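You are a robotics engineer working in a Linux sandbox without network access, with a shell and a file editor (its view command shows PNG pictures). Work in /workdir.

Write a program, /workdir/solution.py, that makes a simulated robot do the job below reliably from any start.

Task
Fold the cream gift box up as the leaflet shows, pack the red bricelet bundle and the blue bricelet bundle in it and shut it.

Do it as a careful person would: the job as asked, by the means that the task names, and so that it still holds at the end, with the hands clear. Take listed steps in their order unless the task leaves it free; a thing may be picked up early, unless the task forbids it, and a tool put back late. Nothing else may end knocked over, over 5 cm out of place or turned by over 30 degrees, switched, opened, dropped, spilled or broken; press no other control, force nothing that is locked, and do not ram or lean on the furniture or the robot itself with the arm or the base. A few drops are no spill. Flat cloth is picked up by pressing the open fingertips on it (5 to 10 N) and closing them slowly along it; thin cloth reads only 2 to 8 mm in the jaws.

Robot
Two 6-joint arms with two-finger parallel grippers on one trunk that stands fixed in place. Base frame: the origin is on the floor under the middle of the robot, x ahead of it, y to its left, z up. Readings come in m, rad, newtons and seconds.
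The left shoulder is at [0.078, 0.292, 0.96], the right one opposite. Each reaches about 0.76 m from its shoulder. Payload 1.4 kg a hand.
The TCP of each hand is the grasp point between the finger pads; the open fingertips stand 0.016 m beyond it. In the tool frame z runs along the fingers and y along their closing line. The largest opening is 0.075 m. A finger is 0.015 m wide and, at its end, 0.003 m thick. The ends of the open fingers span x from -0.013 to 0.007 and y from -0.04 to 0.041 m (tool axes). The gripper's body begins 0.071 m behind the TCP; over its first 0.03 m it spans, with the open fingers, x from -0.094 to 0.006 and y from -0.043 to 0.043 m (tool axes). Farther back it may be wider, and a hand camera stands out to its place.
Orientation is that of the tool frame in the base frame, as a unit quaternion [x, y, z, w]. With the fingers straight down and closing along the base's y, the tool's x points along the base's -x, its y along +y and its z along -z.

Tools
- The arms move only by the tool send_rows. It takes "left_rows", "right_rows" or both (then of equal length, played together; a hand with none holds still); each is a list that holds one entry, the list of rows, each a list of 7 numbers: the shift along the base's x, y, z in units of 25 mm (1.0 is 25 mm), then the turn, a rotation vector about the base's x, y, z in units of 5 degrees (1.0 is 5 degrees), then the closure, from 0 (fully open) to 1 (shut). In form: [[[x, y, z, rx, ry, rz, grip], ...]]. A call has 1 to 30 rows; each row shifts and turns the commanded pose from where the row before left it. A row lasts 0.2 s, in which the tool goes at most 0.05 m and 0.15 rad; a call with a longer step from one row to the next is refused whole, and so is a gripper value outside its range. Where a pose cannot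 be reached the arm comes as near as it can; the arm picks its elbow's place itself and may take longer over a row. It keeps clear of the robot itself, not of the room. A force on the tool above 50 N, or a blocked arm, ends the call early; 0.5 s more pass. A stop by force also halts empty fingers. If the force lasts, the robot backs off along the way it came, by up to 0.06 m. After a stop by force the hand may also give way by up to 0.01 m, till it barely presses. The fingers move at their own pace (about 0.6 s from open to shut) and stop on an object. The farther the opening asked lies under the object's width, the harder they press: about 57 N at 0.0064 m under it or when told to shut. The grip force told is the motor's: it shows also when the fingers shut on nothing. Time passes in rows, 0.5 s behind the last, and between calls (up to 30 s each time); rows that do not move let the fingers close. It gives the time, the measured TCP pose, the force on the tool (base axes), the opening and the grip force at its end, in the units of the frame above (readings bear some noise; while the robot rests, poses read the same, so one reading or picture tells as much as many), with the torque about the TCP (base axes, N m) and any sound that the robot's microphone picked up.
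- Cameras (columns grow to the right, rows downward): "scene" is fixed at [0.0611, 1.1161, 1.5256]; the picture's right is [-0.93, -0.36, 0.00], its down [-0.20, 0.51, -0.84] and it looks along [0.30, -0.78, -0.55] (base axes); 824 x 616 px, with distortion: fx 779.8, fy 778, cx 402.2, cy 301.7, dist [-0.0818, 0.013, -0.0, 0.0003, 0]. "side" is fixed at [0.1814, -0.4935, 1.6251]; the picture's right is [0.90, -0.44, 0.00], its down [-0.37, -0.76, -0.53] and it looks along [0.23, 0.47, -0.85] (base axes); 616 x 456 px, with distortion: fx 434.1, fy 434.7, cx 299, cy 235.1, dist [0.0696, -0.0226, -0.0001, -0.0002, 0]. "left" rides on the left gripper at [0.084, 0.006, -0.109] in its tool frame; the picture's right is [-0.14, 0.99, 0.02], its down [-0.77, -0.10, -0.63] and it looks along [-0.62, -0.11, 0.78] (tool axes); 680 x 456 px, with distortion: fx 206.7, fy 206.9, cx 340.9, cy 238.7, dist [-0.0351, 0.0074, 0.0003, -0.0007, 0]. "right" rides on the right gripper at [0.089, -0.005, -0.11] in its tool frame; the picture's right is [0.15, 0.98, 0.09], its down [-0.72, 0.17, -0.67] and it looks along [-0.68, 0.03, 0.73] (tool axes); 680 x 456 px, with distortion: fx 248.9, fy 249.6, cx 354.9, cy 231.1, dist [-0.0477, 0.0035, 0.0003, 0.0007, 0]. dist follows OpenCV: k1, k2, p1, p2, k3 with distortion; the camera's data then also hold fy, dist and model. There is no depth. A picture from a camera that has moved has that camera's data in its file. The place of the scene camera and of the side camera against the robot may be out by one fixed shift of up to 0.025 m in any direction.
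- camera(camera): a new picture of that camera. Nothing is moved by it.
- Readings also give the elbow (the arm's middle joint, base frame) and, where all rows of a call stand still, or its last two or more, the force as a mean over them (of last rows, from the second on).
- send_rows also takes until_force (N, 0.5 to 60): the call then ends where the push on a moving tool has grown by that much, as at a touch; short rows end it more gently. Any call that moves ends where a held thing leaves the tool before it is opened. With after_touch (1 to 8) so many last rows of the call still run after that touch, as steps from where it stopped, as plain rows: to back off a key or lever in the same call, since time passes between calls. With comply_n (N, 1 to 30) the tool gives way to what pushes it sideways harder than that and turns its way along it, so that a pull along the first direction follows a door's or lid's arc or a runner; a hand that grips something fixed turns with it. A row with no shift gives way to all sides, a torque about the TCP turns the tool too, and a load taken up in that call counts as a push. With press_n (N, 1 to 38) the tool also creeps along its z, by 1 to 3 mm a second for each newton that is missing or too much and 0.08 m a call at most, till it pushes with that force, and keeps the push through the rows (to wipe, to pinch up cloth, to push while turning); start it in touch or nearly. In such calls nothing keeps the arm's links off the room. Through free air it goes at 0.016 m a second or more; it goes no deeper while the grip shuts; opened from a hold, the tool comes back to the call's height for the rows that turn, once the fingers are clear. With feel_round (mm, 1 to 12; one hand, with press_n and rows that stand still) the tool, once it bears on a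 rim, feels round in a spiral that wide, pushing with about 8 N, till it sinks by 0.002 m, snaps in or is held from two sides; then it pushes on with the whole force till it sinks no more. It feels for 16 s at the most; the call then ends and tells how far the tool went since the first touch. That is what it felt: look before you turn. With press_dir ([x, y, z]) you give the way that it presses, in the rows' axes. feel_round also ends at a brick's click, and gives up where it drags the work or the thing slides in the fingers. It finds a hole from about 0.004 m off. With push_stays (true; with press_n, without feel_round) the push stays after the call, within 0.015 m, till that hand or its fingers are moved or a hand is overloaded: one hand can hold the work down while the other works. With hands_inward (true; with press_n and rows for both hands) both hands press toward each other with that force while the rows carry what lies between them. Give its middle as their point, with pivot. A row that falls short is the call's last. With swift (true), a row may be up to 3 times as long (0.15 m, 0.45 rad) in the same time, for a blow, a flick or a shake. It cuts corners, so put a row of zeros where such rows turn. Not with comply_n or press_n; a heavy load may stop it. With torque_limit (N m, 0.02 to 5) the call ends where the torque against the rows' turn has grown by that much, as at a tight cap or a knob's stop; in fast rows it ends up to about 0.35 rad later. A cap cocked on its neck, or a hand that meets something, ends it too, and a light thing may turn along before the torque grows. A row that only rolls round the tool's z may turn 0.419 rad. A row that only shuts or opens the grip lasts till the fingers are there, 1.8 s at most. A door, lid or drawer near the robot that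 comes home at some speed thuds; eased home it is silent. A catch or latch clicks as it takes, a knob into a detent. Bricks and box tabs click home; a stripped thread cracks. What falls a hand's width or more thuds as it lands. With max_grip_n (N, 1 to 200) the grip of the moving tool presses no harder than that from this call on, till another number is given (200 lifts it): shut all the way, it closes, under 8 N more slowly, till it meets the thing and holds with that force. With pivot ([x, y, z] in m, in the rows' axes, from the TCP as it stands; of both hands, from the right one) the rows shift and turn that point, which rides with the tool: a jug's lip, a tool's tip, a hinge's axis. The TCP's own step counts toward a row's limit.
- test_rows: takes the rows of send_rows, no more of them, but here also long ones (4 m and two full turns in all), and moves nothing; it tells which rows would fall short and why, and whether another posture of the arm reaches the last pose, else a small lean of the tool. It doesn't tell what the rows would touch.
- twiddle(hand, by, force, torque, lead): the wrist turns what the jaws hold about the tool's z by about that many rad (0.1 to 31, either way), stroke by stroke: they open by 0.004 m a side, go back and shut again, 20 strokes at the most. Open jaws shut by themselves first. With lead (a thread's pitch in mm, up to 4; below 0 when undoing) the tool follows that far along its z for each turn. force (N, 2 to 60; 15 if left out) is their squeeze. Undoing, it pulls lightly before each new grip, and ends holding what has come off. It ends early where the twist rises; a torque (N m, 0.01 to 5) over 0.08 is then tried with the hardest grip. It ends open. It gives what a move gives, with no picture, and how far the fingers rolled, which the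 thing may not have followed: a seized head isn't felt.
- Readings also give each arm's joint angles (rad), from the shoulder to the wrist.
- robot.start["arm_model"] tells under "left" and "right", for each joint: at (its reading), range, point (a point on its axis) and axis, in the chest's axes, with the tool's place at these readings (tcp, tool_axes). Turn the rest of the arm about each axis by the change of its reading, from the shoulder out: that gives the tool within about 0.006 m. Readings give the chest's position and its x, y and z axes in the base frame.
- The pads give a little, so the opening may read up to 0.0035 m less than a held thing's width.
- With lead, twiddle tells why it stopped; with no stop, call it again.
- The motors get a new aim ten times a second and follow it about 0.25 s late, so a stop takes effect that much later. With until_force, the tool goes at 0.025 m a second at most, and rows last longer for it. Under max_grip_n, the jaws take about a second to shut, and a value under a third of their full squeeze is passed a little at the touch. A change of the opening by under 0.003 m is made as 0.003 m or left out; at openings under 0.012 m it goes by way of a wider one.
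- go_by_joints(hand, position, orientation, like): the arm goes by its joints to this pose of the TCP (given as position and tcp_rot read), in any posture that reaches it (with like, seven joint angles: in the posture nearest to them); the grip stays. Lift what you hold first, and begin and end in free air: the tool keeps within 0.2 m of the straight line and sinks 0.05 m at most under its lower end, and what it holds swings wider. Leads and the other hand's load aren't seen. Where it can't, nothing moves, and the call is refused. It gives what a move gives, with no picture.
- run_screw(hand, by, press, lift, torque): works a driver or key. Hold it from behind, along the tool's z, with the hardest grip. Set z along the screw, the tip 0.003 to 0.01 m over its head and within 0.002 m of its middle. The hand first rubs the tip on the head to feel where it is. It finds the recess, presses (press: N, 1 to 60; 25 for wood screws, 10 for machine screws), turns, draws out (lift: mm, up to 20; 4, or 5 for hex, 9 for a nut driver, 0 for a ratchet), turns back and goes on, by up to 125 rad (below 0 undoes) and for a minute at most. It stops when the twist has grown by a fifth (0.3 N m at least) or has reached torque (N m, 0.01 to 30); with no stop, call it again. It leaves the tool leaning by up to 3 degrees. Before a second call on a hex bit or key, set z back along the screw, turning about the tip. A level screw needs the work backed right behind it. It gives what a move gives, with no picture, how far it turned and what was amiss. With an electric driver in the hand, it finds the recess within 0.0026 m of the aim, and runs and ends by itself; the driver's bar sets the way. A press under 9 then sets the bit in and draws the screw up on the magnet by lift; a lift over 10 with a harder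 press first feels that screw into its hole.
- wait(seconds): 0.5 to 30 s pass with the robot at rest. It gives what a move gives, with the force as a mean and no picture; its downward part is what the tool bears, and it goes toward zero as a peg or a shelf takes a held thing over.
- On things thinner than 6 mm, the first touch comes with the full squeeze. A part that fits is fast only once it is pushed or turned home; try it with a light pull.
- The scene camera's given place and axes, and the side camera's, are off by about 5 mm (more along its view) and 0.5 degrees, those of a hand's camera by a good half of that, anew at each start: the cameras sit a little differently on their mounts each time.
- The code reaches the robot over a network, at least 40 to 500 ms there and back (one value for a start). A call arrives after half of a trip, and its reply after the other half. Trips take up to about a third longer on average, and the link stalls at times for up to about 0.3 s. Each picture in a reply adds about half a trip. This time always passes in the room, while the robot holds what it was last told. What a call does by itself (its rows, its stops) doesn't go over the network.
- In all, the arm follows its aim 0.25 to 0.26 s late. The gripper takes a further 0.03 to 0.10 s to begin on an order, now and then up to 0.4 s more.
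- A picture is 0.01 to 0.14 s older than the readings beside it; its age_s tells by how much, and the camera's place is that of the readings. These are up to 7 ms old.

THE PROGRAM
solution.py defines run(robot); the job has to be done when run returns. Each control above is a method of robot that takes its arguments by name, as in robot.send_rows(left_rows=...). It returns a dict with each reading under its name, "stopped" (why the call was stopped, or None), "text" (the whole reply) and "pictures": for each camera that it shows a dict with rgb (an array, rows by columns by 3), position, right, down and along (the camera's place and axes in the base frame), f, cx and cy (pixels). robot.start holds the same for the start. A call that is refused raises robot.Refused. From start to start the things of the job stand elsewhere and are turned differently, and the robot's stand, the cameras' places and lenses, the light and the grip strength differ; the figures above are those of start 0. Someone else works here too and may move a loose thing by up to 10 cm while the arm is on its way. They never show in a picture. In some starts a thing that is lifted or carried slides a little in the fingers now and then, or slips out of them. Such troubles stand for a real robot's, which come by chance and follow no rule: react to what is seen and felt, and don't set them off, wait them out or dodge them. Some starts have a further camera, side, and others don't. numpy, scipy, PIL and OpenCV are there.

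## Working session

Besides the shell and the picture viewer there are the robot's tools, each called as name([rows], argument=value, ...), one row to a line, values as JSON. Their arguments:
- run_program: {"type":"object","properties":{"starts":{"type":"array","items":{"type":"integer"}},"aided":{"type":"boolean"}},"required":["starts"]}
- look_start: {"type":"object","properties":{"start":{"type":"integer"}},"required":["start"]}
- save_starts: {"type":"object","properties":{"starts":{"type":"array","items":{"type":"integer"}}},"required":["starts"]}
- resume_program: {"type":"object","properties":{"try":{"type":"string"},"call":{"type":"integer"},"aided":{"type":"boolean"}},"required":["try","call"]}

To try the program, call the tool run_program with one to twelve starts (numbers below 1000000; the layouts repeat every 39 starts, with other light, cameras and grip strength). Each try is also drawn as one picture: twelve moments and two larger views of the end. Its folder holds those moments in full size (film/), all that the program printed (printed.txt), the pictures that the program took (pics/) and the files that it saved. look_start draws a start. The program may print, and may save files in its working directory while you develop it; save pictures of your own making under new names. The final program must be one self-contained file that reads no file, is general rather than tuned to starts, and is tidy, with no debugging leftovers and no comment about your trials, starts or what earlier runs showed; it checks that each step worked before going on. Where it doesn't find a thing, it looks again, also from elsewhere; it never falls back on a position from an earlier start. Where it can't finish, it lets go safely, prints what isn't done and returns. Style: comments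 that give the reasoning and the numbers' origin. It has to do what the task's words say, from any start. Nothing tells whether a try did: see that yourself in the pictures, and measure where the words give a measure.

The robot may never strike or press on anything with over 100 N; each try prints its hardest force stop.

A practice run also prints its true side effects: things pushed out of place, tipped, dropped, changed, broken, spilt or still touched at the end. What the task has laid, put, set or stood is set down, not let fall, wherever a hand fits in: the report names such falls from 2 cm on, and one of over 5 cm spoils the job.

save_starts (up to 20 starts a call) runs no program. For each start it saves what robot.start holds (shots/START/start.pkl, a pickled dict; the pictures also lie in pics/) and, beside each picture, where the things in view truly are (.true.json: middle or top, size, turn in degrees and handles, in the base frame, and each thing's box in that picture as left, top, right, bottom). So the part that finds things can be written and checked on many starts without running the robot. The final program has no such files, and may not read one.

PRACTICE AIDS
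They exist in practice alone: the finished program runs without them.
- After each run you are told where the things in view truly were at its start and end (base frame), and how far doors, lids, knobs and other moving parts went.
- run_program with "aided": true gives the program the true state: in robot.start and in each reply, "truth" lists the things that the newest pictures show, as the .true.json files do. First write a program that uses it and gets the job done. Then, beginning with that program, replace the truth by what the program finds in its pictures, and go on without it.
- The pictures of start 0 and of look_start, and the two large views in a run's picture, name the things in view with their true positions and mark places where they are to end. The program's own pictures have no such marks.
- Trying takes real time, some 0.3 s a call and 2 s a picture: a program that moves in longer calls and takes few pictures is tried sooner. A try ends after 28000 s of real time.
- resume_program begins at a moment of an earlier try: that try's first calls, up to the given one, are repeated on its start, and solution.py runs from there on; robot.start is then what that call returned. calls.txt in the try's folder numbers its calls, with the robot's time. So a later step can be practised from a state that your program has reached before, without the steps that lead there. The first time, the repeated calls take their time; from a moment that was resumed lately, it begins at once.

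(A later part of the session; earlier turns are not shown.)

run_program(starts=[16,18,21,22,23,25,26,28], aided=true)

```text
start 16: the program ran to its end; ended at 1350 s after 673 calls; force stops 0; side effects: none; picture: runs/102_start16/film.png
truly, at the start (base frame, m): cream gift box middle [0.471, 0.039, 0.749], turned -29.0 degrees; bricelet bundle middle [0.349, 0.429, 0.76], turned -177.0 degrees; cream gift box inside top [0.472, 0.04, 0.75], turned -29.0 degrees; bricelet bundle middle [0.51, -0.299, 0.76], turned 167.0 degrees; cream gift box left side middle [0.373, 0.092, 0.749], turned to -0.0 degrees (shut 90.0, open 0.0); cream gift box left back ear middle [0.425, 0.185, 0.749], turned to 0.0 degrees (shut 90.0, open 0.0); cream gift box left front ear middle [0.322, -0.002, 0.749], turned to -0.0 degrees (shut 90.0, open 0.0); cream gift box left lid wing middle [0.484, 0.271, 0.749], turned to 0.0 degrees (shut 90.0, open 0.0); cream gift box back wall middle [0.522, 0.132, 0.749], turned to -0.0 degrees (shut 90.0, open 0.0); cream gift box front wall middle [0.42, -0.054, 0.749], turned to -0.0 degrees (shut 90.0, open 0.0); cream gift box lid middle [0.571, 0.22, 0.749], turned to 0.0 degrees (shut 90.0, open 0.0); cream gift box wall top middle [0.406, -0.08, 0.749], turned to -0.0 degrees (shut 90.0, open 0.0); cream gift box inner wall middle [0.392, -0.105, 0.749], turned to -0.0 degrees (shut 90.0, open 0.0); cream gift box right side middle [0.568, -0.015, 0.749], turned to -0.0 degrees (shut 90.0, open 0.0); cream gift box lid flap middle [0.617, 0.304, 0.749], turned to 0.0 degrees (shut 90.0, open 0.0); cream gift box right back ear middle [0.619, 0.077, 0.749], turned to 0.0 degrees (shut 90.0, open 0.0)
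truly, at the end (base frame, m): cream gift box middle [0.413, -0.017, 0.749], turned 3.0 degrees; cream gift box wall top middle [0.416, -0.094, 0.801], turned to 80.0 degrees (shut 90.0, open 0.0); cream gift box front wall middle [0.416, -0.097, 0.775], turned to 89.5 degrees (shut 90.0, open 0.0); cream gift box inner wall middle [0.416, -0.09, 0.776], turned to 99.0 degrees (shut 90.0, open 0.0); cream gift box lid flap middle [0.416, -0.085, 0.775], turned to 86.0 degrees (shut 90.0, open 0.0); cream gift box left back ear middle [0.352, 0.057, 0.775], turned to 89.8 degrees (shut 90.0, open 0.0); cream gift box back wall middle [0.409, 0.064, 0.775], turned to 87.7 degrees (shut 90.0, open 0.0); cream gift box left side middle [0.327, -0.021, 0.775], turned to 89.5 degrees (shut 90.0, open 0.0); cream gift box left lid wing middle [0.335, -0.016, 0.778], turned to 98.5 degrees (shut 90.0, open 0.0)
truly, parts that move: cream gift box left side turns from 90 (shut) to 0 (open) degrees: -0 at the start, -0 to 160.5 on the way, 89.5 at the end; cream gift box left back ear turns from 90 (shut) to 0 (open) degrees: 0 at the start, -77.2 to 166.2 on the way, 89.8 at the end; cream gift box left front ear turns from 90 (shut) to 0 (open) degrees: -0 at the start, -76.8 to 163.7 on the way, 89.6 at the end; cream gift box left lid wing turns from 90 (shut) to 0 (open) degrees: 0 at the start, 0 to 172 on the way, 98.5 at the end; cream gift box back wall turns from 90 (shut) to 0 (open) degrees: -0 at the start, -1.7 to 90.5 on the way, 87.7 at the end; cream gift box front wall turns from 90 (shut) to 0 (open) degrees: -0 at the start, -0 to 90.6 on the way, 89.5 at the end; cream gift box lid turns from 90 (shut) to 0 (open) degrees: 0 at the start, -1.3 to 93.8 on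 the way, 93.8 at the end; cream gift box wall top turns from 90 (shut) to 0 (open) degrees: -0 at the start, -0 to 98.4 on the way, 80 at the end
   HEARD 402 click, click
ALL DONE

start 18: the program ran to its end; ended at 1893 s after 857 calls; force stops 2, the hardest at 50 N; side effects: none; picture: runs/102_start18/film.png
truly, at the start (base frame, m): cream gift box middle [0.36, -0.004, 0.744], turned -11.0 degrees; bricelet bundle middle [0.384, 0.414, 0.755], turned -58.0 degrees; cream gift box inside top [0.36, -0.003, 0.745], turned -11.0 degrees; bricelet bundle middle [0.381, -0.304, 0.755], turned -8.0 degrees; cream gift box left back ear middle [0.28, 0.118, 0.744], turned to 0.0 degrees (shut 90.0, open 0.0); cream gift box back wall middle [0.379, 0.1, 0.744], turned to -0.0 degrees (shut 90.0, open 0.0); cream gift box left lid wing middle [0.309, 0.219, 0.744], turned to 0.0 degrees (shut 90.0, open 0.0); cream gift box front wall middle [0.34, -0.109, 0.744], turned to -0.0 degrees (shut 90.0, open 0.0); cream gift box wall top middle [0.335, -0.135, 0.744], turned to -0.0 degrees (shut 90.0, open 0.0); cream gift box inner wall middle [0.33, -0.161, 0.744], turned to -0.0 degrees (shut 90.0, open 0.0); cream gift box lid middle [0.398, 0.199, 0.744], turned to 0.0 degrees (shut 90.0, open 0.0); cream gift box left side middle [0.26, 0.015, 0.744], turned to 0.0 degrees (shut 90.0, open 0.0); cream gift box left front ear middle [0.24, -0.091, 0.744], turned to -0.0 degrees (shut 90.0, open 0.0); cream gift box right front ear middle [0.44, -0.129, 0.744], turned to -0.0 degrees (shut 90.0, open 0.0); cream gift box right back ear middle [0.479, 0.08, 0.744], turned to 0.0 degrees (shut 90.0, open 0.0); cream gift box right side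 middle [0.46, -0.023, 0.744], turned to 0.0 degrees (shut 90.0, open 0.0)
truly, at the end (base frame, m): cream gift box middle [0.576, -0.558, 0.744], turned 23.0 degrees; bricelet bundle middle [0.532, -0.589, 0.758], turned 113.0 degrees; cream gift box inside top [0.575, -0.557, 0.745], turned 23.0 degrees; bricelet bundle middle [0.576, -0.568, 0.758], turned 113.0 degrees; cream gift box lid flap middle [0.469, -0.299, 0.828], turned to 38.9 degrees (shut 90.0, open 0.0); cream gift box right lid wing middle [0.566, -0.35, 0.799], turned to 100.0 degrees (shut 90.0, open 0.0); cream gift box lid middle [0.499, -0.373, 0.781], turned to 13.8 degrees (shut 90.0, open 0.0); cream gift box left lid wing middle [0.43, -0.406, 0.799], turned to 81.1 degrees (shut 90.0, open 0.0); cream gift box back wall middle [0.536, -0.461, 0.748], turned to 9.0 degrees (shut 90.0, open 0.0); cream gift box right back ear middle [0.593, -0.465, 0.767], turned to 88.0 degrees (shut 90.0, open 0.0); cream gift box left back ear middle [0.497, -0.505, 0.768], turned to 89.1 degrees (shut 90.0, open 0.0); leaflet middle [0.845, 0.085, 0.875], turned -96.0 degrees; cream gift box right side middle [0.648, -0.528, 0.768], turned to 90.3 degrees (shut 90.0, open 0.0); cream gift box left side middle [0.503, -0.588, 0.768], turned to 88.6 degrees (shut 90.0, open 0.0)
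truly, parts that move: cream gift box left back ear turns from 90 (shut) to 0 (open) degrees: 0 at the start, -78.6 to 165 on the way, 89.1 at the end; cream gift box back wall turns from 90 (shut) to 0 (open) degrees: -0 at the start, -3 to 90.8 on the way, 9 at the end; cream gift box left lid wing turns from 90 (shut) to 0 (open) degrees: 0 at the start, 0 to 172 on the way, 81.1 at the end; cream gift box front wall turns from 90 (shut) to 0 (open) degrees: -0 at the start, -0 to 90.8 on the way, 89.5 at the end; cream gift box wall top turns from 90 (shut) to 0 (open) degrees: -0 at the start, -0 to 98.5 on the way, 79.7 at the end; cream gift box inner wall turns from 90 (shut) to 0 (open) degrees: -0 at the start, -0 to 116.5 on the way, 99.3 at the end; cream gift box lid turns from 90 (shut) to 0 (open) degrees: 0 at the start, -1.8 to 87.9 on the way, 13.8 at the end; cream gift box left side turns from 90 (shut) to 0 (open) degrees: 0 at the start, 0 to 160.7 on the way, 88.6 at the end
   HEARD 367 click, click
the lid's near wing in: the finger has lost the panel's edge
the lid's far wing in: the finger has lost the panel's edge
the lid's near wing in: stopped in row 13 (right hand): the force on the tool passed its limit at 50 N (the readings are from after the stop); the commanded pose is now the measured one
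the lid shut: stopped in row 2 (right hand): the force on the tool passed its limit at 50 N (the readings are from after the stop); the commanded pose is now the measured one
the lid shut: the box is not where, or not as, it should be
the lid shut: the box is not where, or not as, it should be
the lid shut: the box is not where, or not as, it should be
the lid shut: the box is not where, or not as, it should be
the lid shut: the box is not where, or not as, it should be
STOP at 14

start 21: the program ran to its end; ended at 1337 s after 593 calls; force stops 0; side effects: none; picture: runs/102_start21/film.png
truly, at the start (base frame, m): cream gift box middle [0.357, -0.061, 0.732], turned -18.0 degrees; bricelet bundle middle [0.394, 0.393, 0.743], turned 160.0 degrees; cream gift box inside top [0.357, -0.06, 0.733], turned -18.0 degrees; bricelet bundle middle [0.416, -0.471, 0.743], turned 73.0 degrees; cream gift box front wall middle [0.324, -0.16, 0.732], turned to -0.0 degrees (shut 90.0, open 0.0); cream gift box wall top middle [0.316, -0.185, 0.732], turned to 0.0 degrees (shut 90.0, open 0.0); cream gift box left front ear middle [0.232, -0.131, 0.732], turned to -0.0 degrees (shut 90.0, open 0.0); cream gift box inner wall middle [0.308, -0.209, 0.732], turned to 0.0 degrees (shut 90.0, open 0.0); cream gift box left side middle [0.265, -0.031, 0.732], turned to 0.0 degrees (shut 90.0, open 0.0); cream gift box right front ear middle [0.415, -0.192, 0.732], turned to -0.0 degrees (shut 90.0, open 0.0); cream gift box right side middle [0.449, -0.092, 0.732], turned to 0.0 degrees (shut 90.0, open 0.0); cream gift box back wall middle [0.39, 0.037, 0.732], turned to -0.0 degrees (shut 90.0, open 0.0); cream gift box lid flap middle [0.451,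 0.221, 0.732], turned to 0.0 degrees (shut 90.0, open 0.0); cream gift box left back ear middle [0.298, 0.067, 0.732], turned to 0.0 degrees (shut 90.0, open 0.0); cream gift box right back ear middle [0.481, 0.006, 0.732], turned to 0.0 degrees (shut 90.0, open 0.0); cream gift box left lid wing middle [0.34, 0.161, 0.732], turned to 0.0 degrees (shut 90.0, open 0.0)
truly, at the end (base frame, m): cream gift box wall top middle [0.397, -0.147, 0.777], turned to 80.7 degrees (shut 90.0, open 0.0); cream gift box front wall middle [0.397, -0.15, 0.755], turned to 89.4 degrees (shut 90.0, open 0.0); cream gift box inner wall middle [0.397, -0.143, 0.756], turned to 98.3 degrees (shut 90.0, open 0.0); cream gift box lid flap middle [0.397, -0.138, 0.756], turned to 85.9 degrees (shut 90.0, open 0.0); cream gift box left side middle [0.326, -0.065, 0.754], turned to 90.7 degrees (shut 90.0, open 0.0); cream gift box left lid wing middle [0.333, -0.061, 0.758], turned to 99.7 degrees (shut 90.0, open 0.0); cream gift box lid middle [0.4, -0.061, 0.775], turned to 93.8 degrees (shut 90.0, open 0.0)
truly, parts that move: cream gift box front wall turns from 90 (shut) to 0 (open) degrees: -0 at the start, -0 to 90.8 on the way, 89.4 at the end; cream gift box wall top turns from 90 (shut) to 0 (open) degrees: 0 at the start, -0.1 to 98.7 on the way, 80.7 at the end; cream gift box left front ear turns from 90 (shut) to 0 (open) degrees: -0 at the start, -78.9 to 164.3 on the way, 89.6 at the end; cream gift box inner wall turns from 90 (shut) to 0 (open) degrees: 0 at the start, 0 to 110.8 on the way, 98.3 at the end; cream gift box left side turns from 90 (shut) to 0 (open) degrees: 0 at the start, 0 to 161.1 on the way, 90.7 at the end; cream gift box right front ear turns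 from 90 (shut) to 0 (open) degrees: -0 at the start, -77.7 to 165.5 on the way, 89.6 at the end; cream gift box right side turns from 90 (shut) to 0 (open) degrees: 0 at the start, 0 to 160.5 on the way, 91.7 at the end; cream gift box back wall turns from 90 (shut) to 0 (open) degrees: -0 at the start, -1.2 to 90.7 on the way, 87.3 at the end
   HEARD 334 click, click
ALL DONE

start 22: the program ran to its end; ended at 1683 s after 769 calls; force stops 0; side effects: none; picture: runs/102_start22/film.png
truly, at the start (base frame, m): cream gift box middle [0.356, -0.189, 0.735], turned -6.0 degrees; bricelet bundle middle [0.405, -0.531, 0.745], turned -165.0 degrees; cream gift box inside top [0.356, -0.187, 0.736], turned -6.0 degrees; bricelet bundle middle [0.438, 0.285, 0.745], turned 103.0 degrees; cream gift box front wall middle [0.343, -0.306, 0.735], turned to -0.0 degrees (shut 90.0, open 0.0); cream gift box left front ear middle [0.239, -0.296, 0.735], turned to -0.0 degrees (shut 90.0, open 0.0); cream gift box wall top middle [0.34, -0.334, 0.735], turned to -0.0 degrees (shut 90.0, open 0.0); cream gift box left side middle [0.251, -0.178, 0.735], turned to 0.0 degrees (shut 90.0, open 0.0); cream gift box inner wall middle [0.337, -0.361, 0.735], turned to 0.0 degrees (shut 90.0, open 0.0); cream gift box right front ear middle [0.447, -0.318, 0.735], turned to -0.0 degrees (shut 90.0, open 0.0); cream gift box right side middle [0.46, -0.2, 0.735], turned to 0.0 degrees (shut 90.0, open 0.0); cream gift box lid flap middle [0.391, 0.147, 0.735], turned to 0.0 degrees (shut 90.0, open 0.0); cream gift box back wall middle [0.368, -0.072, 0.735], turned to -0.0 degrees (shut 90.0, open 0.0); cream gift box left back ear middle [0.264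, -0.061, 0.735], turned to 0.0 degrees (shut 90.0, open 0.0); cream gift box right back ear middle [0.472, -0.083, 0.735], turned to 0.0 degrees (shut 90.0, open 0.0); cream gift box lid middle [0.38, 0.04, 0.735], turned to 0.0 degrees (shut 90.0, open 0.0)
truly, at the end (base frame, m): cream gift box middle [0.388, -0.017, 0.735], turned -3.0 degrees; bricelet bundle middle [0.404, -0.57, 0.745], turned 180.0 degrees; cream gift box inside top [0.388, -0.015, 0.736], turned -3.0 degrees; bricelet bundle middle [0.491, 0.417, 0.745], turned -46.0 degrees; cream gift box left lid wing middle [0.322, 0.221, 0.753], turned to 73.6 degrees (shut 90.0, open 0.0); cream gift box lid middle [0.402, 0.213, 0.735], turned to -0.7 degrees (shut 90.0, open 0.0); cream gift box right lid wing middle [0.497, 0.211, 0.735], turned to 0.0 degrees (shut 90.0, open 0.0); cream gift box left back ear middle [0.341, 0.075, 0.759], turned to 93.0 degrees (shut 90.0, open 0.0); cream gift box lid flap middle [0.408, 0.311, 0.752], turned to 58.7 degrees (shut 90.0, open 0.0); cream gift box back wall middle [0.395, 0.101, 0.735], turned to 0.5 degrees (shut 90.0, open 0.0); cream gift box right back ear middle [0.446, 0.069, 0.759], turned to 90.5 degrees (shut 90.0, open 0.0); cream gift box left side middle [0.308, -0.012, 0.759], turned to 90.0 degrees (shut 90.0, open 0.0); cream gift box right side middle [0.468, -0.022, 0.759], turned to 90.6 degrees (shut 90.0, open 0.0); cream gift box wall top middle [0.383, -0.107, 0.784], turned to 80.0 degrees (shut 90.0, open 0.0); cream gift box left front ear middle [0.332, -0.103, 0.759], turned to 89.6 degrees (shut 90.0, open 0.0); cream gift box inner wall middle [0.383, -0.103, 0.761], turned to 99.0 degrees (shut 90.0, open 0.0)
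truly, parts that move: cream gift box front wall turns from 90 (shut) to 0 (open) degrees: -0 at the start, -0 to 90.6 on the way, 89.5 at the end; cream gift box left front ear turns from 90 (shut) to 0 (open) degrees: -0 at the start, -77.1 to 164.5 on the way, 89.6 at the end; cream gift box wall top turns from 90 (shut) to 0 (open) degrees: -0 at the start, -0.1 to 98.4 on the way, 80 at the end; cream gift box left side turns from 90 (shut) to 0 (open) degrees: 0 at the start, 0 to 160.4 on the way, 90 at the end; cream gift box inner wall turns from 90 (shut) to 0 (open) degrees: 0 at the start, 0 to 112.1 on the way, 99 at the end; cream gift box right front ear turns from 90 (shut) to 0 (open) degrees: -0 at the start, -76.7 to 161.9 on the way, 89.6 at the end; cream gift box right side turns from 90 (shut) to 0 (open) degrees: 0 at the start, 0 to 160.3 on the way, 90.6 at the end; cream gift box lid flap turns from 90 (shut) to 0 (open) degrees: 0 at the start, -48.1 to 102.2 on the way, 58.7 at the end
the far side wall up: the finger has lost the panel's edge
   HEARD 403 click, click
the lid's flap in: not yet as it should be
the lid's near wing in: the finger has lost the panel's edge
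the lid's far wing in: the finger has lost the panel's edge
the lid's far wing in: not yet as it should be
the lid's far wing in: not yet as it should be
the lid's far wing in: the finger has lost the panel's edge
the lid's far wing in: the finger has lost the panel's edge
the lid's far wing in: the finger has lost the panel's edge
STOP at 11

start 23: the program ran to its end; ended at 1795 s after 868 calls; force stops 0; side effects: none; picture: runs/102_start23/film.png
truly, at the start (base frame, m): cream gift box middle [0.437, 0.068, 0.739], turned 9.0 degrees; bricelet bundle middle [0.288, 0.515, 0.75], turned 178.0 degrees; cream gift box inside top [0.437, 0.07, 0.741], turned 9.0 degrees; bricelet bundle middle [0.512, -0.244, 0.75], turned 112.0 degrees; cream gift box left lid wing middle [0.311, 0.262, 0.739], turned to 0.0 degrees (shut 90.0, open 0.0); cream gift box lid middle [0.404, 0.274, 0.739], turned to 0.0 degrees (shut 90.0, open 0.0); cream gift box left back ear middle [0.319, 0.156, 0.739], turned to 0.0 degrees (shut 90.0, open 0.0); cream gift box lid flap middle [0.388, 0.37, 0.739], turned to 0.0 degrees (shut 90.0, open 0.0); cream gift box back wall middle [0.42, 0.174, 0.739], turned to -0.0 degrees (shut 90.0, open 0.0); cream gift box right lid wing middle [0.495, 0.292, 0.739], turned to 0.0 degrees (shut 90.0, open 0.0); cream gift box left side middle [0.336, 0.051, 0.739], turned to 0.0 degrees (shut 90.0, open 0.0); cream gift box right back ear middle [0.521, 0.19, 0.739], turned to 0.0 degrees (shut 90.0, open 0.0); cream gift box right side middle [0.539, 0.085, 0.739], turned to 0.0 degrees (shut 90.0, open 0.0); cream gift box left front ear middle [0.353, -0.056, 0.739], turned to -0.0 degrees (shut 90.0, open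 0.0); cream gift box front wall middle [0.454, -0.037, 0.739], turned to -0.0 degrees (shut 90.0, open 0.0); cream gift box inner wall middle [0.463, -0.089, 0.739], turned to -0.0 degrees (shut 90.0, open 0.0)
truly, at the end (base frame, m): cream gift box middle [0.403, -0.064, 0.739], turned 3.0 degrees; bricelet bundle middle [0.367, -0.061, 0.753], turned 92.0 degrees; cream gift box inside top [0.403, -0.062, 0.741], turned 3.0 degrees; bricelet bundle middle [0.436, -0.061, 0.753], turned 93.0 degrees; cream gift box lid flap middle [0.39, 0.185, 0.859], turned to 54.1 degrees (shut 90.0, open 0.0); cream gift box lid middle [0.393, 0.126, 0.79], turned to 40.0 degrees (shut 90.0, open 0.0); cream gift box left lid wing middle [0.321, 0.113, 0.805], turned to 98.6 degrees (shut 90.0, open 0.0); cream gift box right lid wing middle [0.467, 0.121, 0.805], turned to 97.3 degrees (shut 90.0, open 0.0); cream gift box wall top middle [0.407, -0.144, 0.786], turned to 78.3 degrees (shut 90.0, open 0.0); cream gift box front wall middle [0.408, -0.148, 0.763], turned to 89.5 degrees (shut 90.0, open 0.0); cream gift box inner wall middle [0.407, -0.141, 0.764], turned to 100.7 degrees (shut 90.0, open 0.0); cream gift box back wall middle [0.398, 0.043, 0.739], turned to -0.0 degrees (shut 90.0, open 0.0); cream gift box left back ear middle [0.345, 0.016, 0.763], turned to 84.8 degrees (shut 90.0, open 0.0); cream gift box right back ear middle [0.452, 0.018, 0.762], turned to 91.6 degrees (shut 90.0, open 0.0); cream gift box left side middle [0.323, -0.068, 0.763], turned to 88.8 degrees (shut 90.0, open 0.0); cream gift box right side middle [0.482, -0.06, 0.763], turned to 90.7 degrees (shut 90.0, open 0.0)
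truly, parts that move: cream gift box left lid wing turns from 90 (shut) to 0 (open) degrees: 0 at the start, 0 to 172 on the way, 98.6 at the end; cream gift box lid turns from 90 (shut) to 0 (open) degrees: 0 at the start, -0.5 to 94 on the way, 40 at the end; cream gift box left back ear turns from 90 (shut) to 0 (open) degrees: 0 at the start, -77.2 to 165 on the way, 84.8 at the end; cream gift box lid flap turns from 90 (shut) to 0 (open) degrees: 0 at the start, -56.5 to 94.2 on the way, 54.1 at the end; cream gift box back wall turns from 90 (shut) to 0 (open) degrees: -0 at the start, -11 to 10.1 on the way, -0 at the end; cream gift box right lid wing turns from 90 (shut) to 0 (open) degrees: 0 at the start, 0 to 172 on the way, 97.3 at the end; cream gift box left side turns from 90 (shut) to 0 (open) degrees: 0 at the start, 0 to 160.4 on the way, 88.8 at the end; cream gift box right back ear turns from 90 (shut) to 0 (open) degrees: 0 at the start, -77.3 to 162 on the way, 91.6 at the end
   HEARD 348 click, click
the lid's flap in: not yet as it should be
the lid shut: not yet as it should be
the lid shut: not yet as it should be
the lid shut: not yet as it should be
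the lid shut: not yet as it should be
the lid shut: not yet as it should be
the lid shut: not yet as it should be
STOP at 14

start 25: the program ran to its end; ended at 1211 s after 603 calls; force stops 0; side effects: none; picture: runs/102_start25/film.png
truly, at the start (base frame, m): cream gift box middle [0.427, -0.095, 0.749], turned 26.0 degrees; bricelet bundle middle [0.506, 0.304, 0.76], turned -173.0 degrees; cream gift box inside top [0.427, -0.093, 0.75], turned 26.0 degrees; bricelet bundle middle [0.522, -0.369, 0.76], turned 162.0 degrees; cream gift box lid flap middle [0.296, 0.177, 0.749], turned to 0.0 degrees (shut 90.0, open 0.0); cream gift box left front ear middle [0.379, -0.235, 0.749], turned to -0.0 degrees (shut 90.0, open 0.0); cream gift box right lid wing middle [0.421, 0.135, 0.749], turned to 0.0 degrees (shut 90.0, open 0.0); cream gift box lid middle [0.337, 0.091, 0.749], turned to 0.0 degrees (shut 90.0, open 0.0); cream gift box inner wall middle [0.498, -0.241, 0.749], turned to -0.0 degrees (shut 90.0, open 0.0); cream gift box left side middle [0.333, -0.14, 0.749], turned to -0.0 degrees (shut 90.0, open 0.0); cream gift box wall top middle [0.486, -0.216, 0.749], turned to -0.0 degrees (shut 90.0, open 0.0)
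truly, at the end (base frame, m): cream gift box middle [0.386, -0.015, 0.749], turned -2.0 degrees; cream gift box wall top middle [0.384, -0.092, 0.8], turned to 80.6 degrees (shut 90.0, open 0.0); cream gift box front wall middle [0.384, -0.095, 0.774], turned to 89.5 degrees (shut 90.0, open 0.0); cream gift box inner wall middle [0.384, -0.088, 0.776], turned to 98.5 degrees (shut 90.0, open 0.0); cream gift box back wall middle [0.389, 0.066, 0.774], turned to 87.7 degrees (shut 90.0, open 0.0); cream gift box left side middle [0.308, -0.013, 0.774], turned to 90.2 degrees (shut 90.0, open 0.0)
truly, parts that move: cream gift box lid flap turns from 90 (shut) to 0 (open) degrees: 0 at the start, -47.4 to 107.7 on the way, 85.8 at the end; cream gift box left front ear turns from 90 (shut) to 0 (open) degrees: -0 at the start, -76.8 to 165 on the way, 89.6 at the end; cream gift box right lid wing turns from 90 (shut) to 0 (open) degrees: 0 at the start, 0 to 172 on the way, 99.7 at the end; cream gift box lid turns from 90 (shut) to 0 (open) degrees: 0 at the start, -1.1 to 94 on the way, 94 at the end; cream gift box inner wall turns from 90 (shut) to 0 (open) degrees: -0 at the start, -0 to 113.3 on the way, 98.5 at the end; cream gift box left side turns from 90 (shut) to 0 (open) degrees: -0 at the start, -0 to 160.3 on the way, 90.2 at the end; cream gift box wall top turns from 90 (shut) to 0 (open) degrees: -0 at the start, -0 to 98.6 on the way, 80.6 at the end; cream gift box left lid wing turns from 90 (shut) to 0 (open) degrees: 0 at the start, 0 to 172 on the way, 99.5 at the end
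   HEARD 344 click, click
ALL DONE

start 26: the program ran to its end; ended at 1569 s after 711 calls; force stops 0; side effects: none; picture: runs/102_start26/film.png
truly, at the start (base frame, m): cream gift box middle [0.454, -0.023, 0.735], turned 8.0 degrees; bricelet bundle middle [0.575, 0.382, 0.746], turned -178.0 degrees; cream gift box inside top [0.454, -0.022, 0.737], turned 8.0 degrees; bricelet bundle middle [0.354, -0.282, 0.746], turned -144.0 degrees; cream gift box left front ear middle [0.365, -0.156, 0.735], turned to -0.0 degrees (shut 90.0, open 0.0); cream gift box left lid wing middle [0.328, 0.192, 0.735], turned to 0.0 degrees (shut 90.0, open 0.0); cream gift box lid middle [0.424, 0.202, 0.735], turned to 0.0 degrees (shut 90.0, open 0.0); cream gift box left back ear middle [0.334, 0.077, 0.735], turned to 0.0 degrees (shut 90.0, open 0.0); cream gift box back wall middle [0.439, 0.092, 0.735], turned to -0.0 degrees (shut 90.0, open 0.0); cream gift box wall top middle [0.473, -0.165, 0.735], turned to 0.0 degrees (shut 90.0, open 0.0); cream gift box inner wall middle [0.477, -0.19, 0.735], turned to 0.0 degrees (shut 90.0, open 0.0); cream gift box front wall middle [0.47, -0.139, 0.735], turned to -0.0 degrees (shut 90.0, open 0.0); cream gift box left side middle [0.349, -0.037, 0.735], turned to 0.0 degrees (shut 90.0, open 0.0); cream gift box lid flap middle [0.41, 0.308, 0.735], turned to 0.0 degrees (shut 90.0, open 0.0); cream gift box right lid wing middle [0.52, 0.218, 0.735], turned to 0.0 degrees (shut 90.0, open 0.0); cream gift box right back ear middle [0.544, 0.105, 0.735], turned to 0.0 degrees (shut 90.0, open 0.0)
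truly, at the end (base frame, m): cream gift box wall top middle [0.413, -0.145, 0.781], turned to 79.1 degrees (shut 90.0, open 0.0); cream gift box front wall middle [0.413, -0.149, 0.758], turned to 89.5 degrees (shut 90.0, open 0.0); cream gift box inner wall middle [0.413, -0.142, 0.759], turned to 99.9 degrees (shut 90.0, open 0.0); cream gift box lid flap middle [0.413, -0.137, 0.76], turned to 86.3 degrees (shut 90.0, open 0.0); cream gift box left side middle [0.329, -0.056, 0.758], turned to 90.5 degrees (shut 90.0, open 0.0); cream gift box left lid wing middle [0.335, -0.051, 0.762], turned to 98.5 degrees (shut 90.0, open 0.0); cream gift box lid middle [0.412, -0.048, 0.779], turned to 93.3 degrees (shut 90.0, open 0.0); cream gift box back wall middle [0.411, 0.04, 0.758], turned to 87.3 degrees (shut 90.0, open 0.0)
truly, parts that move: cream gift box left front ear turns from 90 (shut) to 0 (open) degrees: -0 at the start, -78.1 to 164.2 on the way, 89.6 at the end; cream gift box left lid wing turns from 90 (shut) to 0 (open) degrees: 0 at the start, 0 to 172 on the way, 98.5 at the end; cream gift box lid turns from 90 (shut) to 0 (open) degrees: 0 at the start, -2 to 93.3 on the way, 93.3 at the end; cream gift box left back ear turns from 90 (shut) to 0 (open) degrees: 0 at the start, -77.9 to 165.2 on the way, 89.4 at the end; cream gift box back wall turns from 90 (shut) to 0 (open) degrees: -0 at the start, -1.9 to 90.7 on the way, 87.3 at the end; cream gift box wall top turns from 90 (shut) to 0 (open) degrees: 0 at the start, -0.1 to 98.6 on the way, 79.1 at the end; cream gift box inner wall turns from 90 (shut) to 0 (open) degrees: 0 at the start, -0.1 to 113.9 on the way, 99.9 at the end; cream gift box front wall turns from 90 (shut) to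 0 (open) degrees: -0 at the start, -0.8 to 91 on the way, 89.5 at the end
   HEARD 370 click, click
the lid's far wing in: not yet as it should be
ALL DONE

start 28: the program ran to its end; ended at 1536 s after 779 calls; force stops 0; side effects: none; picture: runs/102_start28/film.png
truly, at the start (base frame, m): cream gift box middle [0.475, 0.1, 0.737], turned -175.0 degrees; bricelet bundle middle [0.401, -0.303, 0.748], turned -103.0 degrees; cream gift box inside top [0.475, 0.098, 0.739], turned -175.0 degrees; bricelet bundle middle [0.519, 0.359, 0.748], turned -20.0 degrees; cream gift box right lid wing middle [0.393, -0.125, 0.737], turned to 0.0 degrees (shut 90.0, open 0.0); cream gift box right back ear middle [0.374, -0.018, 0.737], turned to 0.0 degrees (shut 90.0, open 0.0); cream gift box lid middle [0.493, -0.114, 0.737], turned to 0.0 degrees (shut 90.0, open 0.0); cream gift box back wall middle [0.484, -0.01, 0.737], turned to -0.0 degrees (shut 90.0, open 0.0); cream gift box right side middle [0.365, 0.09, 0.737], turned to 0.0 degrees (shut 90.0, open 0.0); cream gift box lid flap middle [0.501, -0.213, 0.737], turned to 0.0 degrees (shut 90.0, open 0.0); cream gift box left lid wing middle [0.594, -0.108, 0.737], turned to 0.0 degrees (shut 90.0, open 0.0); cream gift box left back ear middle [0.594, 0.0, 0.737], turned to 0.0 degrees (shut 90.0, open 0.0); cream gift box right front ear middle [0.356, 0.204, 0.737], turned to -0.0 degrees (shut 90.0, open 0.0); cream gift box left side middle [0.585, 0.109, 0.737], turned to 0.0 degrees (shut 90.0, open 0.0); cream gift box front wall middle [0.466, 0.209, 0.737], turned to -0.0 degrees (shut 90.0, open 0.0); cream gift box inner wall middle [0.462, 0.262, 0.737], turned to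 0.0 degrees (shut 90.0, open 0.0)
truly, at the end (base frame, m): cream gift box middle [0.414, 0.034, 0.737], turned 177.0 degrees; cream gift box wall top middle [0.419, 0.117, 0.784], turned to 79.9 degrees (shut 90.0, open 0.0); cream gift box front wall middle [0.419, 0.12, 0.761], turned to 89.5 degrees (shut 90.0, open 0.0); cream gift box inner wall middle [0.418, 0.113, 0.762], turned to 99.0 degrees (shut 90.0, open 0.0); cream gift box lid flap middle [0.418, 0.109, 0.762], turned to 85.9 degrees (shut 90.0, open 0.0); cream gift box right back ear middle [0.348, -0.045, 0.76], turned to 89.4 degrees (shut 90.0, open 0.0); cream gift box back wall middle [0.408, -0.053, 0.761], turned to 87.4 degrees (shut 90.0, open 0.0); cream gift box right side middle [0.327, 0.039, 0.761], turned to 90.2 degrees (shut 90.0, open 0.0); cream gift box right lid wing middle [0.334, 0.034, 0.764], turned to 99.2 degrees (shut 90.0, open 0.0)
truly, parts that move: cream gift box right lid wing turns from 90 (shut) to 0 (open) degrees: 0 at the start, 0 to 172 on the way, 99.2 at the end; cream gift box right back ear turns from 90 (shut) to 0 (open) degrees: 0 at the start, -77.9 to 164.6 on the way, 89.4 at the end; cream gift box lid turns from 90 (shut) to 0 (open) degrees: 0 at the start, -1.6 to 93.8 on the way, 93.8 at the end; cream gift box back wall turns from 90 (shut) to 0 (open) degrees: -0 at the start, -4.5 to 90.6 on the way, 87.4 at the end; cream gift box right side turns from 90 (shut) to 0 (open) degrees: 0 at the start, 0 to 160.6 on the way, 90.2 at the end; cream gift box lid flap turns from 90 (shut) to 0 (open) degrees: 0 at the start, -47.2 to 112.4 on the way, 85.9 at the end; cream gift box left lid wing turns from 90 (shut) to 0 (open) degrees: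 0 at the start, 0 to 172 on the way, 98.8 at the end; cream gift box left back ear turns from 90 (shut) to 0 (open) degrees: 0 at the start, -76.1 to 165.9 on the way, 89.4 at the end
   !! ['right ow 15 (row 15: joint 6 at its end (1 is at the shoulder); short by 0.002 m and 0.122 rad)']
the near side wall up: right hand out of reach, approached as far as the arm can: row 15 (row 15: joint 6 at its end (1 is at the shoulder); short by 0.002 m and 0.122 rad)
   HEARD 394 click, click
the lid's flap in: not yet as it should be
the lid's near wing in: the finger has lost the panel's edge
the lid's near wing in: the finger has lost the panel's edge
the lid's near wing in: the finger has lost the panel's edge
ALL DONE
```

```bash
cd /workdir && cat > tmp/s.sh <<'E'
python3 /workdir/tmp/sum.py "$@" | sed -E 's/ (n|f)(FE|BE)-?[0-9]+(\/-?[0-9]+)?//g; s/\[([0-9]+)#[0-9]+\]/[\1]/g'
E
sh tmp/s.sh 102; sed -n '/== 8/,/== 10/p' runs/102_start23/trace.txt | cut -c1-170
```

```text
102_start16 171,160,52 171,160 -1,2,-1 0,1,1 [0] grip48.4 . . s30 s44 nW96/92 [1] grip48.4 . moved2,-1 . moved0,0 . s29 s44 moved0,0 fW90 nW96 [2] moved-1,0 . [3] moved0,0 . [4] moved0,0 . [5] moved0,0 . [6] moved-1,0 . moved0,0 front48 rim54 [7] slip14 slip22 click slip28 moved0,0 . [8] moved0,0 back6 lid3 flap16 [9] moved0,0 flap58 [10] s37 s46 moved0,0 nG106 [11] . s31 s43 fG106/100 nG110 [12] grip48.8 packed-4,-2 . [13] grip48.8 packed0,0 . [14] back90 lid93 flap90 !!>> ALL DONE 
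102_start18 156,165,47 156,165 2,2,-1 -1,-1,1 [0] grip48.4 . moved2,1 . moved0,0 . s27 s45 moved0,0 nW94 [1] grip48.4 moved3,1 . . s36 s51 fW94/93 nW94 [2] . [3] . [4] . [5] . [6] . front48/50 rim9/52 [7] slip14 slip22 click slip28 moved0,0 . [8] moved-1,0 back6 lid3 flap14 [9] moved0,0 flap52 [10] fixresume s138 !!LOST moved0,0 nG4 s34 s48 moved0,0 nG104 [11] . fixresume s166 !!LOST fG0 nG82 s30 s45 moved1,0 fG108 nG82 [10] . !!stopped in row 13 (right hand): the force on the tool passed its limit at 50 N (the readings are from after the stop); the commanded pose is now the measured one nG92 [12] grip48.4 packed-1,6 . [13] grip48.4 packed0,-2 . [14] fixresume !!stopped in row 2 (right hand): the force on the tool passed its limit at 50 N (the readings are from after the stop); the commanded pose is now the measured one back80 lid87 flap70 d-32,-192,3 t9 q0.00 !!the box is not where, or not as, it should be back90/60 lid92/41 flap20/-6 d-14,-190,-4 t2 q0.00 !!the box is not where, or not as, it should be back80 lid96/45 flap20 d76,-369,43 t8 q0.00 !!the box is not where, or not as, it should be back0/33 lid0/48 flap80/11 d-30,-324,38 t5 d-25,-528,29 t9 q0.00 !!the box is not where, or not as, it should be back0 lid0 flap30 d-31,-570,29 q0.00 !!the box is not where, or not as, it should be !!>> STOP at 14 
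102_start21 146,163,46 148,163 -1,1,0 1,-1,2 [0] moved-1,3 . moved0,0 . s31 s43 moved0,0 nW96 [1] s27 s42 moved0,0 fW92 nW96 [2] moved0,0 . [3] moved0,0 . [4] moved0,0 . [5] moved0,0 . [6] moved0,0 . moved0,0 front50 rim48 [7] fixresume slip14 slip22 click slip28 moved0,0 . [8] moved0,0 back6 lid3 flap20 [9] moved0,0 flap52 [10] s30 s45 moved0,0 nG104 [11] s29 s46 moved0,0 fG94 nG104 [12] grip48.5 packed0,-1 . [13] grip48.5 packed0,0 . [14] back90 lid93 flap90 !!>> ALL DONE 
102_start22 159,185,49 160,186 0,0,0 3,3,-1 [0] grip48.6 moved0,0 . moved0,0 . s29 s46 moved0,0 nW96 [1] grip48.6 moved4,0 . . s28 s171 !!LOST fW6 nW94 . s27 s48 fW92/93 nW94 [2] . [3] . [4] moved0,0 . moved0,0 . [5] moved-1,0 . [6] moved0,0 front48 rim57 [7] slip14 click slip22 moved0,0 . [8] moved0,0 back6 lid3 flap10 [9] s28 s46 moved0,0 flap42 !!NY moved0,0 flap42 moved0,0 . [10] fixresume s136 !!LOST moved0,-1 nG0 s28 s46 moved0,0 nG106 [11] moved0,0 . fixresume s166 !!LOST moved0,-1 fG94 nG86 moved0,0 . moved-1,0 fG98 nG88 !!NY moved0,0 fG82 nG90 moved0,-1 fG0 nG90 !!NY moved0,0 fG0 nG96 s173 !!LOST moved0,0 fG0 nG96 s173 !!LOST moved0,0 fG0 nG96 s170 !!LOST !!>> STOP at 11 
102_start23 160,167,46 159,167 -3,1,-1 6,2,-1 [0] s28 s54 moved-1,1 nW96 [1] grip48.6 moved0,0 . . . s28 s44 fW94/93 nW94 [2] . [3] . [4] . [5] . [6] moved0,0 . front46/49 rim60/48 [7] fixresume slip14 slip22 click slip28 . [8] moved0,0 back9 lid6 flap28 [9] moved0,0 flap0 !!NY flap0 moved0,0 . [10] s27 s47 moved0,0 nG104 [11] moved0,0 . s27 s48 moved0,0 fG86 nG102 [12] grip48.3 packed-3,2 . [13] grip48.3 packed1,-3 . [14] back0 lid39 flap60 !!NY back0 lid39 flap60 back0 lid39 flap60 !!NY back0 lid39 flap60 back0 lid39 flap60 !!NY back0 lid39 flap60 back10 lid26 flap60 !!NY back10 lid26 flap60 back0 lid39 flap60 !!NY back0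 lid39 flap60 back0 lid39 flap60 !!NY !!>> STOP at 14 
102_start25 156,161,51 158,160 2,0,0 0,1,1 [0] grip48.5 . . s31 s48 nW94/92 [1] . s38 s48 fW92/94 nW94 [2] . [3] . [4] . [5] . [6] grip48.5 . . front48/48 rim9/50 [7] slip14 slip22 click slip28 . [8] back6/6 lid0 flap18/20 [9] flap52/52 [10] s29 s46 nG106/100 [11] . s29 s51 fG102/100 nG102 [12] grip48.5 packed-2,3 . [13] grip48.5 packed-1,0 . [14] back90 lid96 flap90 !!>> ALL DONE 
102_start26 166,186,46 167,187 -2,1,-1 2,0,0 [0] grip48.3 moved4,-1 . s32 s45 moved0,0 nW94 [1] moved0,0 . moved0,0 . s27 s52 moved0,0 fW92 nW94 [2] moved0,0 . [3] moved0,0 . [4] moved0,0 . [5] moved0,0 . [6] moved0,0 front72 rim6 [7] fixresume fixresume slip14 slip22 slip28 click slip33 moved0,0 . [8] moved0,0 back6 lid0 flap16 [9] moved0,0 flap56 [10] s27 s46 moved0,0 nG100 [11] moved0,0 . s28 s50 moved0,0 fG82 nG110 !!NY moved0,0 fG78 nG102 moved0,0 fG104 nG110 d1,-5,0 [12] grip0 rake1.18 rake1.18 grip48.3 packed-2,2 moved-1,0 d1,-6,1 [13] grip49.4 packed2,-2 . [14] back90 lid96 flap60 !!>> ALL DONE 
102_start28 174,172,47 174,172 2,-1,0 2,0,1 [0] grip48.4 !!right(row 15: joint 6 at its end (1 is at the shoulder); short by 0.002 q0.00 !! nW0 . s33 s46 nW94/93 [1] grip48.4 . . moved-1,-1 . s33 s46 moved0,0 fW92 nW96 [2] . [3] moved0,-1 . [4] moved0,1 . [5] . [6] . front48/48 rim51/48 [7] fixresume slip14 click slip22 . [8] back6/9 lid3 flap14/17 [9] moved0,0 d-1,5,-1 moved0,0 flap20 !!NY moved0,0 flap22 moved0,0 . [10] s27 s80 !!LOST moved0,0 nG0 s90 !!LOST moved0,1 nG0 s84 !!LOST moved0,0 nG36 moved0,0 nG104 [11] . s40 s43 fG94/100 nG102 [12] grip48.4 packed-2,7 . [13] grip48.8 packed-1,2 . [14] back90 lid93 flap90 !!>> ALL DONE 
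== 8 the back wall up #359
#362 tilt 8.7 |  | d0,-5,1 t6 | -10,-86,19 -8,345,10
#364 under  | back=4 lid=3 | d1,-9,0 | -11,-88,17 -9,300,11
#365 pinch 2.1 | back=6 lid=10 flap=26 | d2,-1,0 t1 | -11,-80,17 -5,288,60
#366 arc  | rim=84 inner=96 back=10 lid=88 flap=-56 nBE=68 | d1,18,2 t9 | -8,-65,17 -6,102,200
#367 arc  | rim=80 inner=101 back=-11 lid=14 flap=41 | d3,15,1 t3 | -8,-69,17 -8,308,23
#379 moved 0,0 | back=-2 lid=20 flap=16 | d2,1,1 | -105,-325,215 -87,629,174
#379 look q0.38 397,-94,1 back~9 lid~6 flap~28 |  | d2,1,1
== 9 the lid's flap in #379
#384 down  | lid=8 | d3,2,1 t6 | -9,180,-9 -5,335,-5
#390 pressed 95.5 0.772 | flap=94 | d3,1,1 t5 | -8,182,-8 -2,284,23
#401 moved 0,0 | lid=12 flap=53 | d3,3,1 | -110,-321,217 -82,632,172
#401 look q0.30 398,-96,2 flap~0 |  | d3,3,1
  >> the lid's flap in: not yet as it should be
#407 look q0.30 397,-94,2 flap~0 |  | d3,0,0
#412 down  | lid=4 | d4,0,1 t2 | -8,182,-9 -6,336,-5
#416 pressed 96.6 0.649 | flap=94 | d4,0,1 t1 | -8,184,-7 4,284,19
#427 moved 0,0 | lid=8 flap=54 | d2,3,1 | -113,-320,215 -77,633,174
#427 look q0.30 400,-97,3 |  | d2,3,1
== 10 the lid's near wing in #427
```

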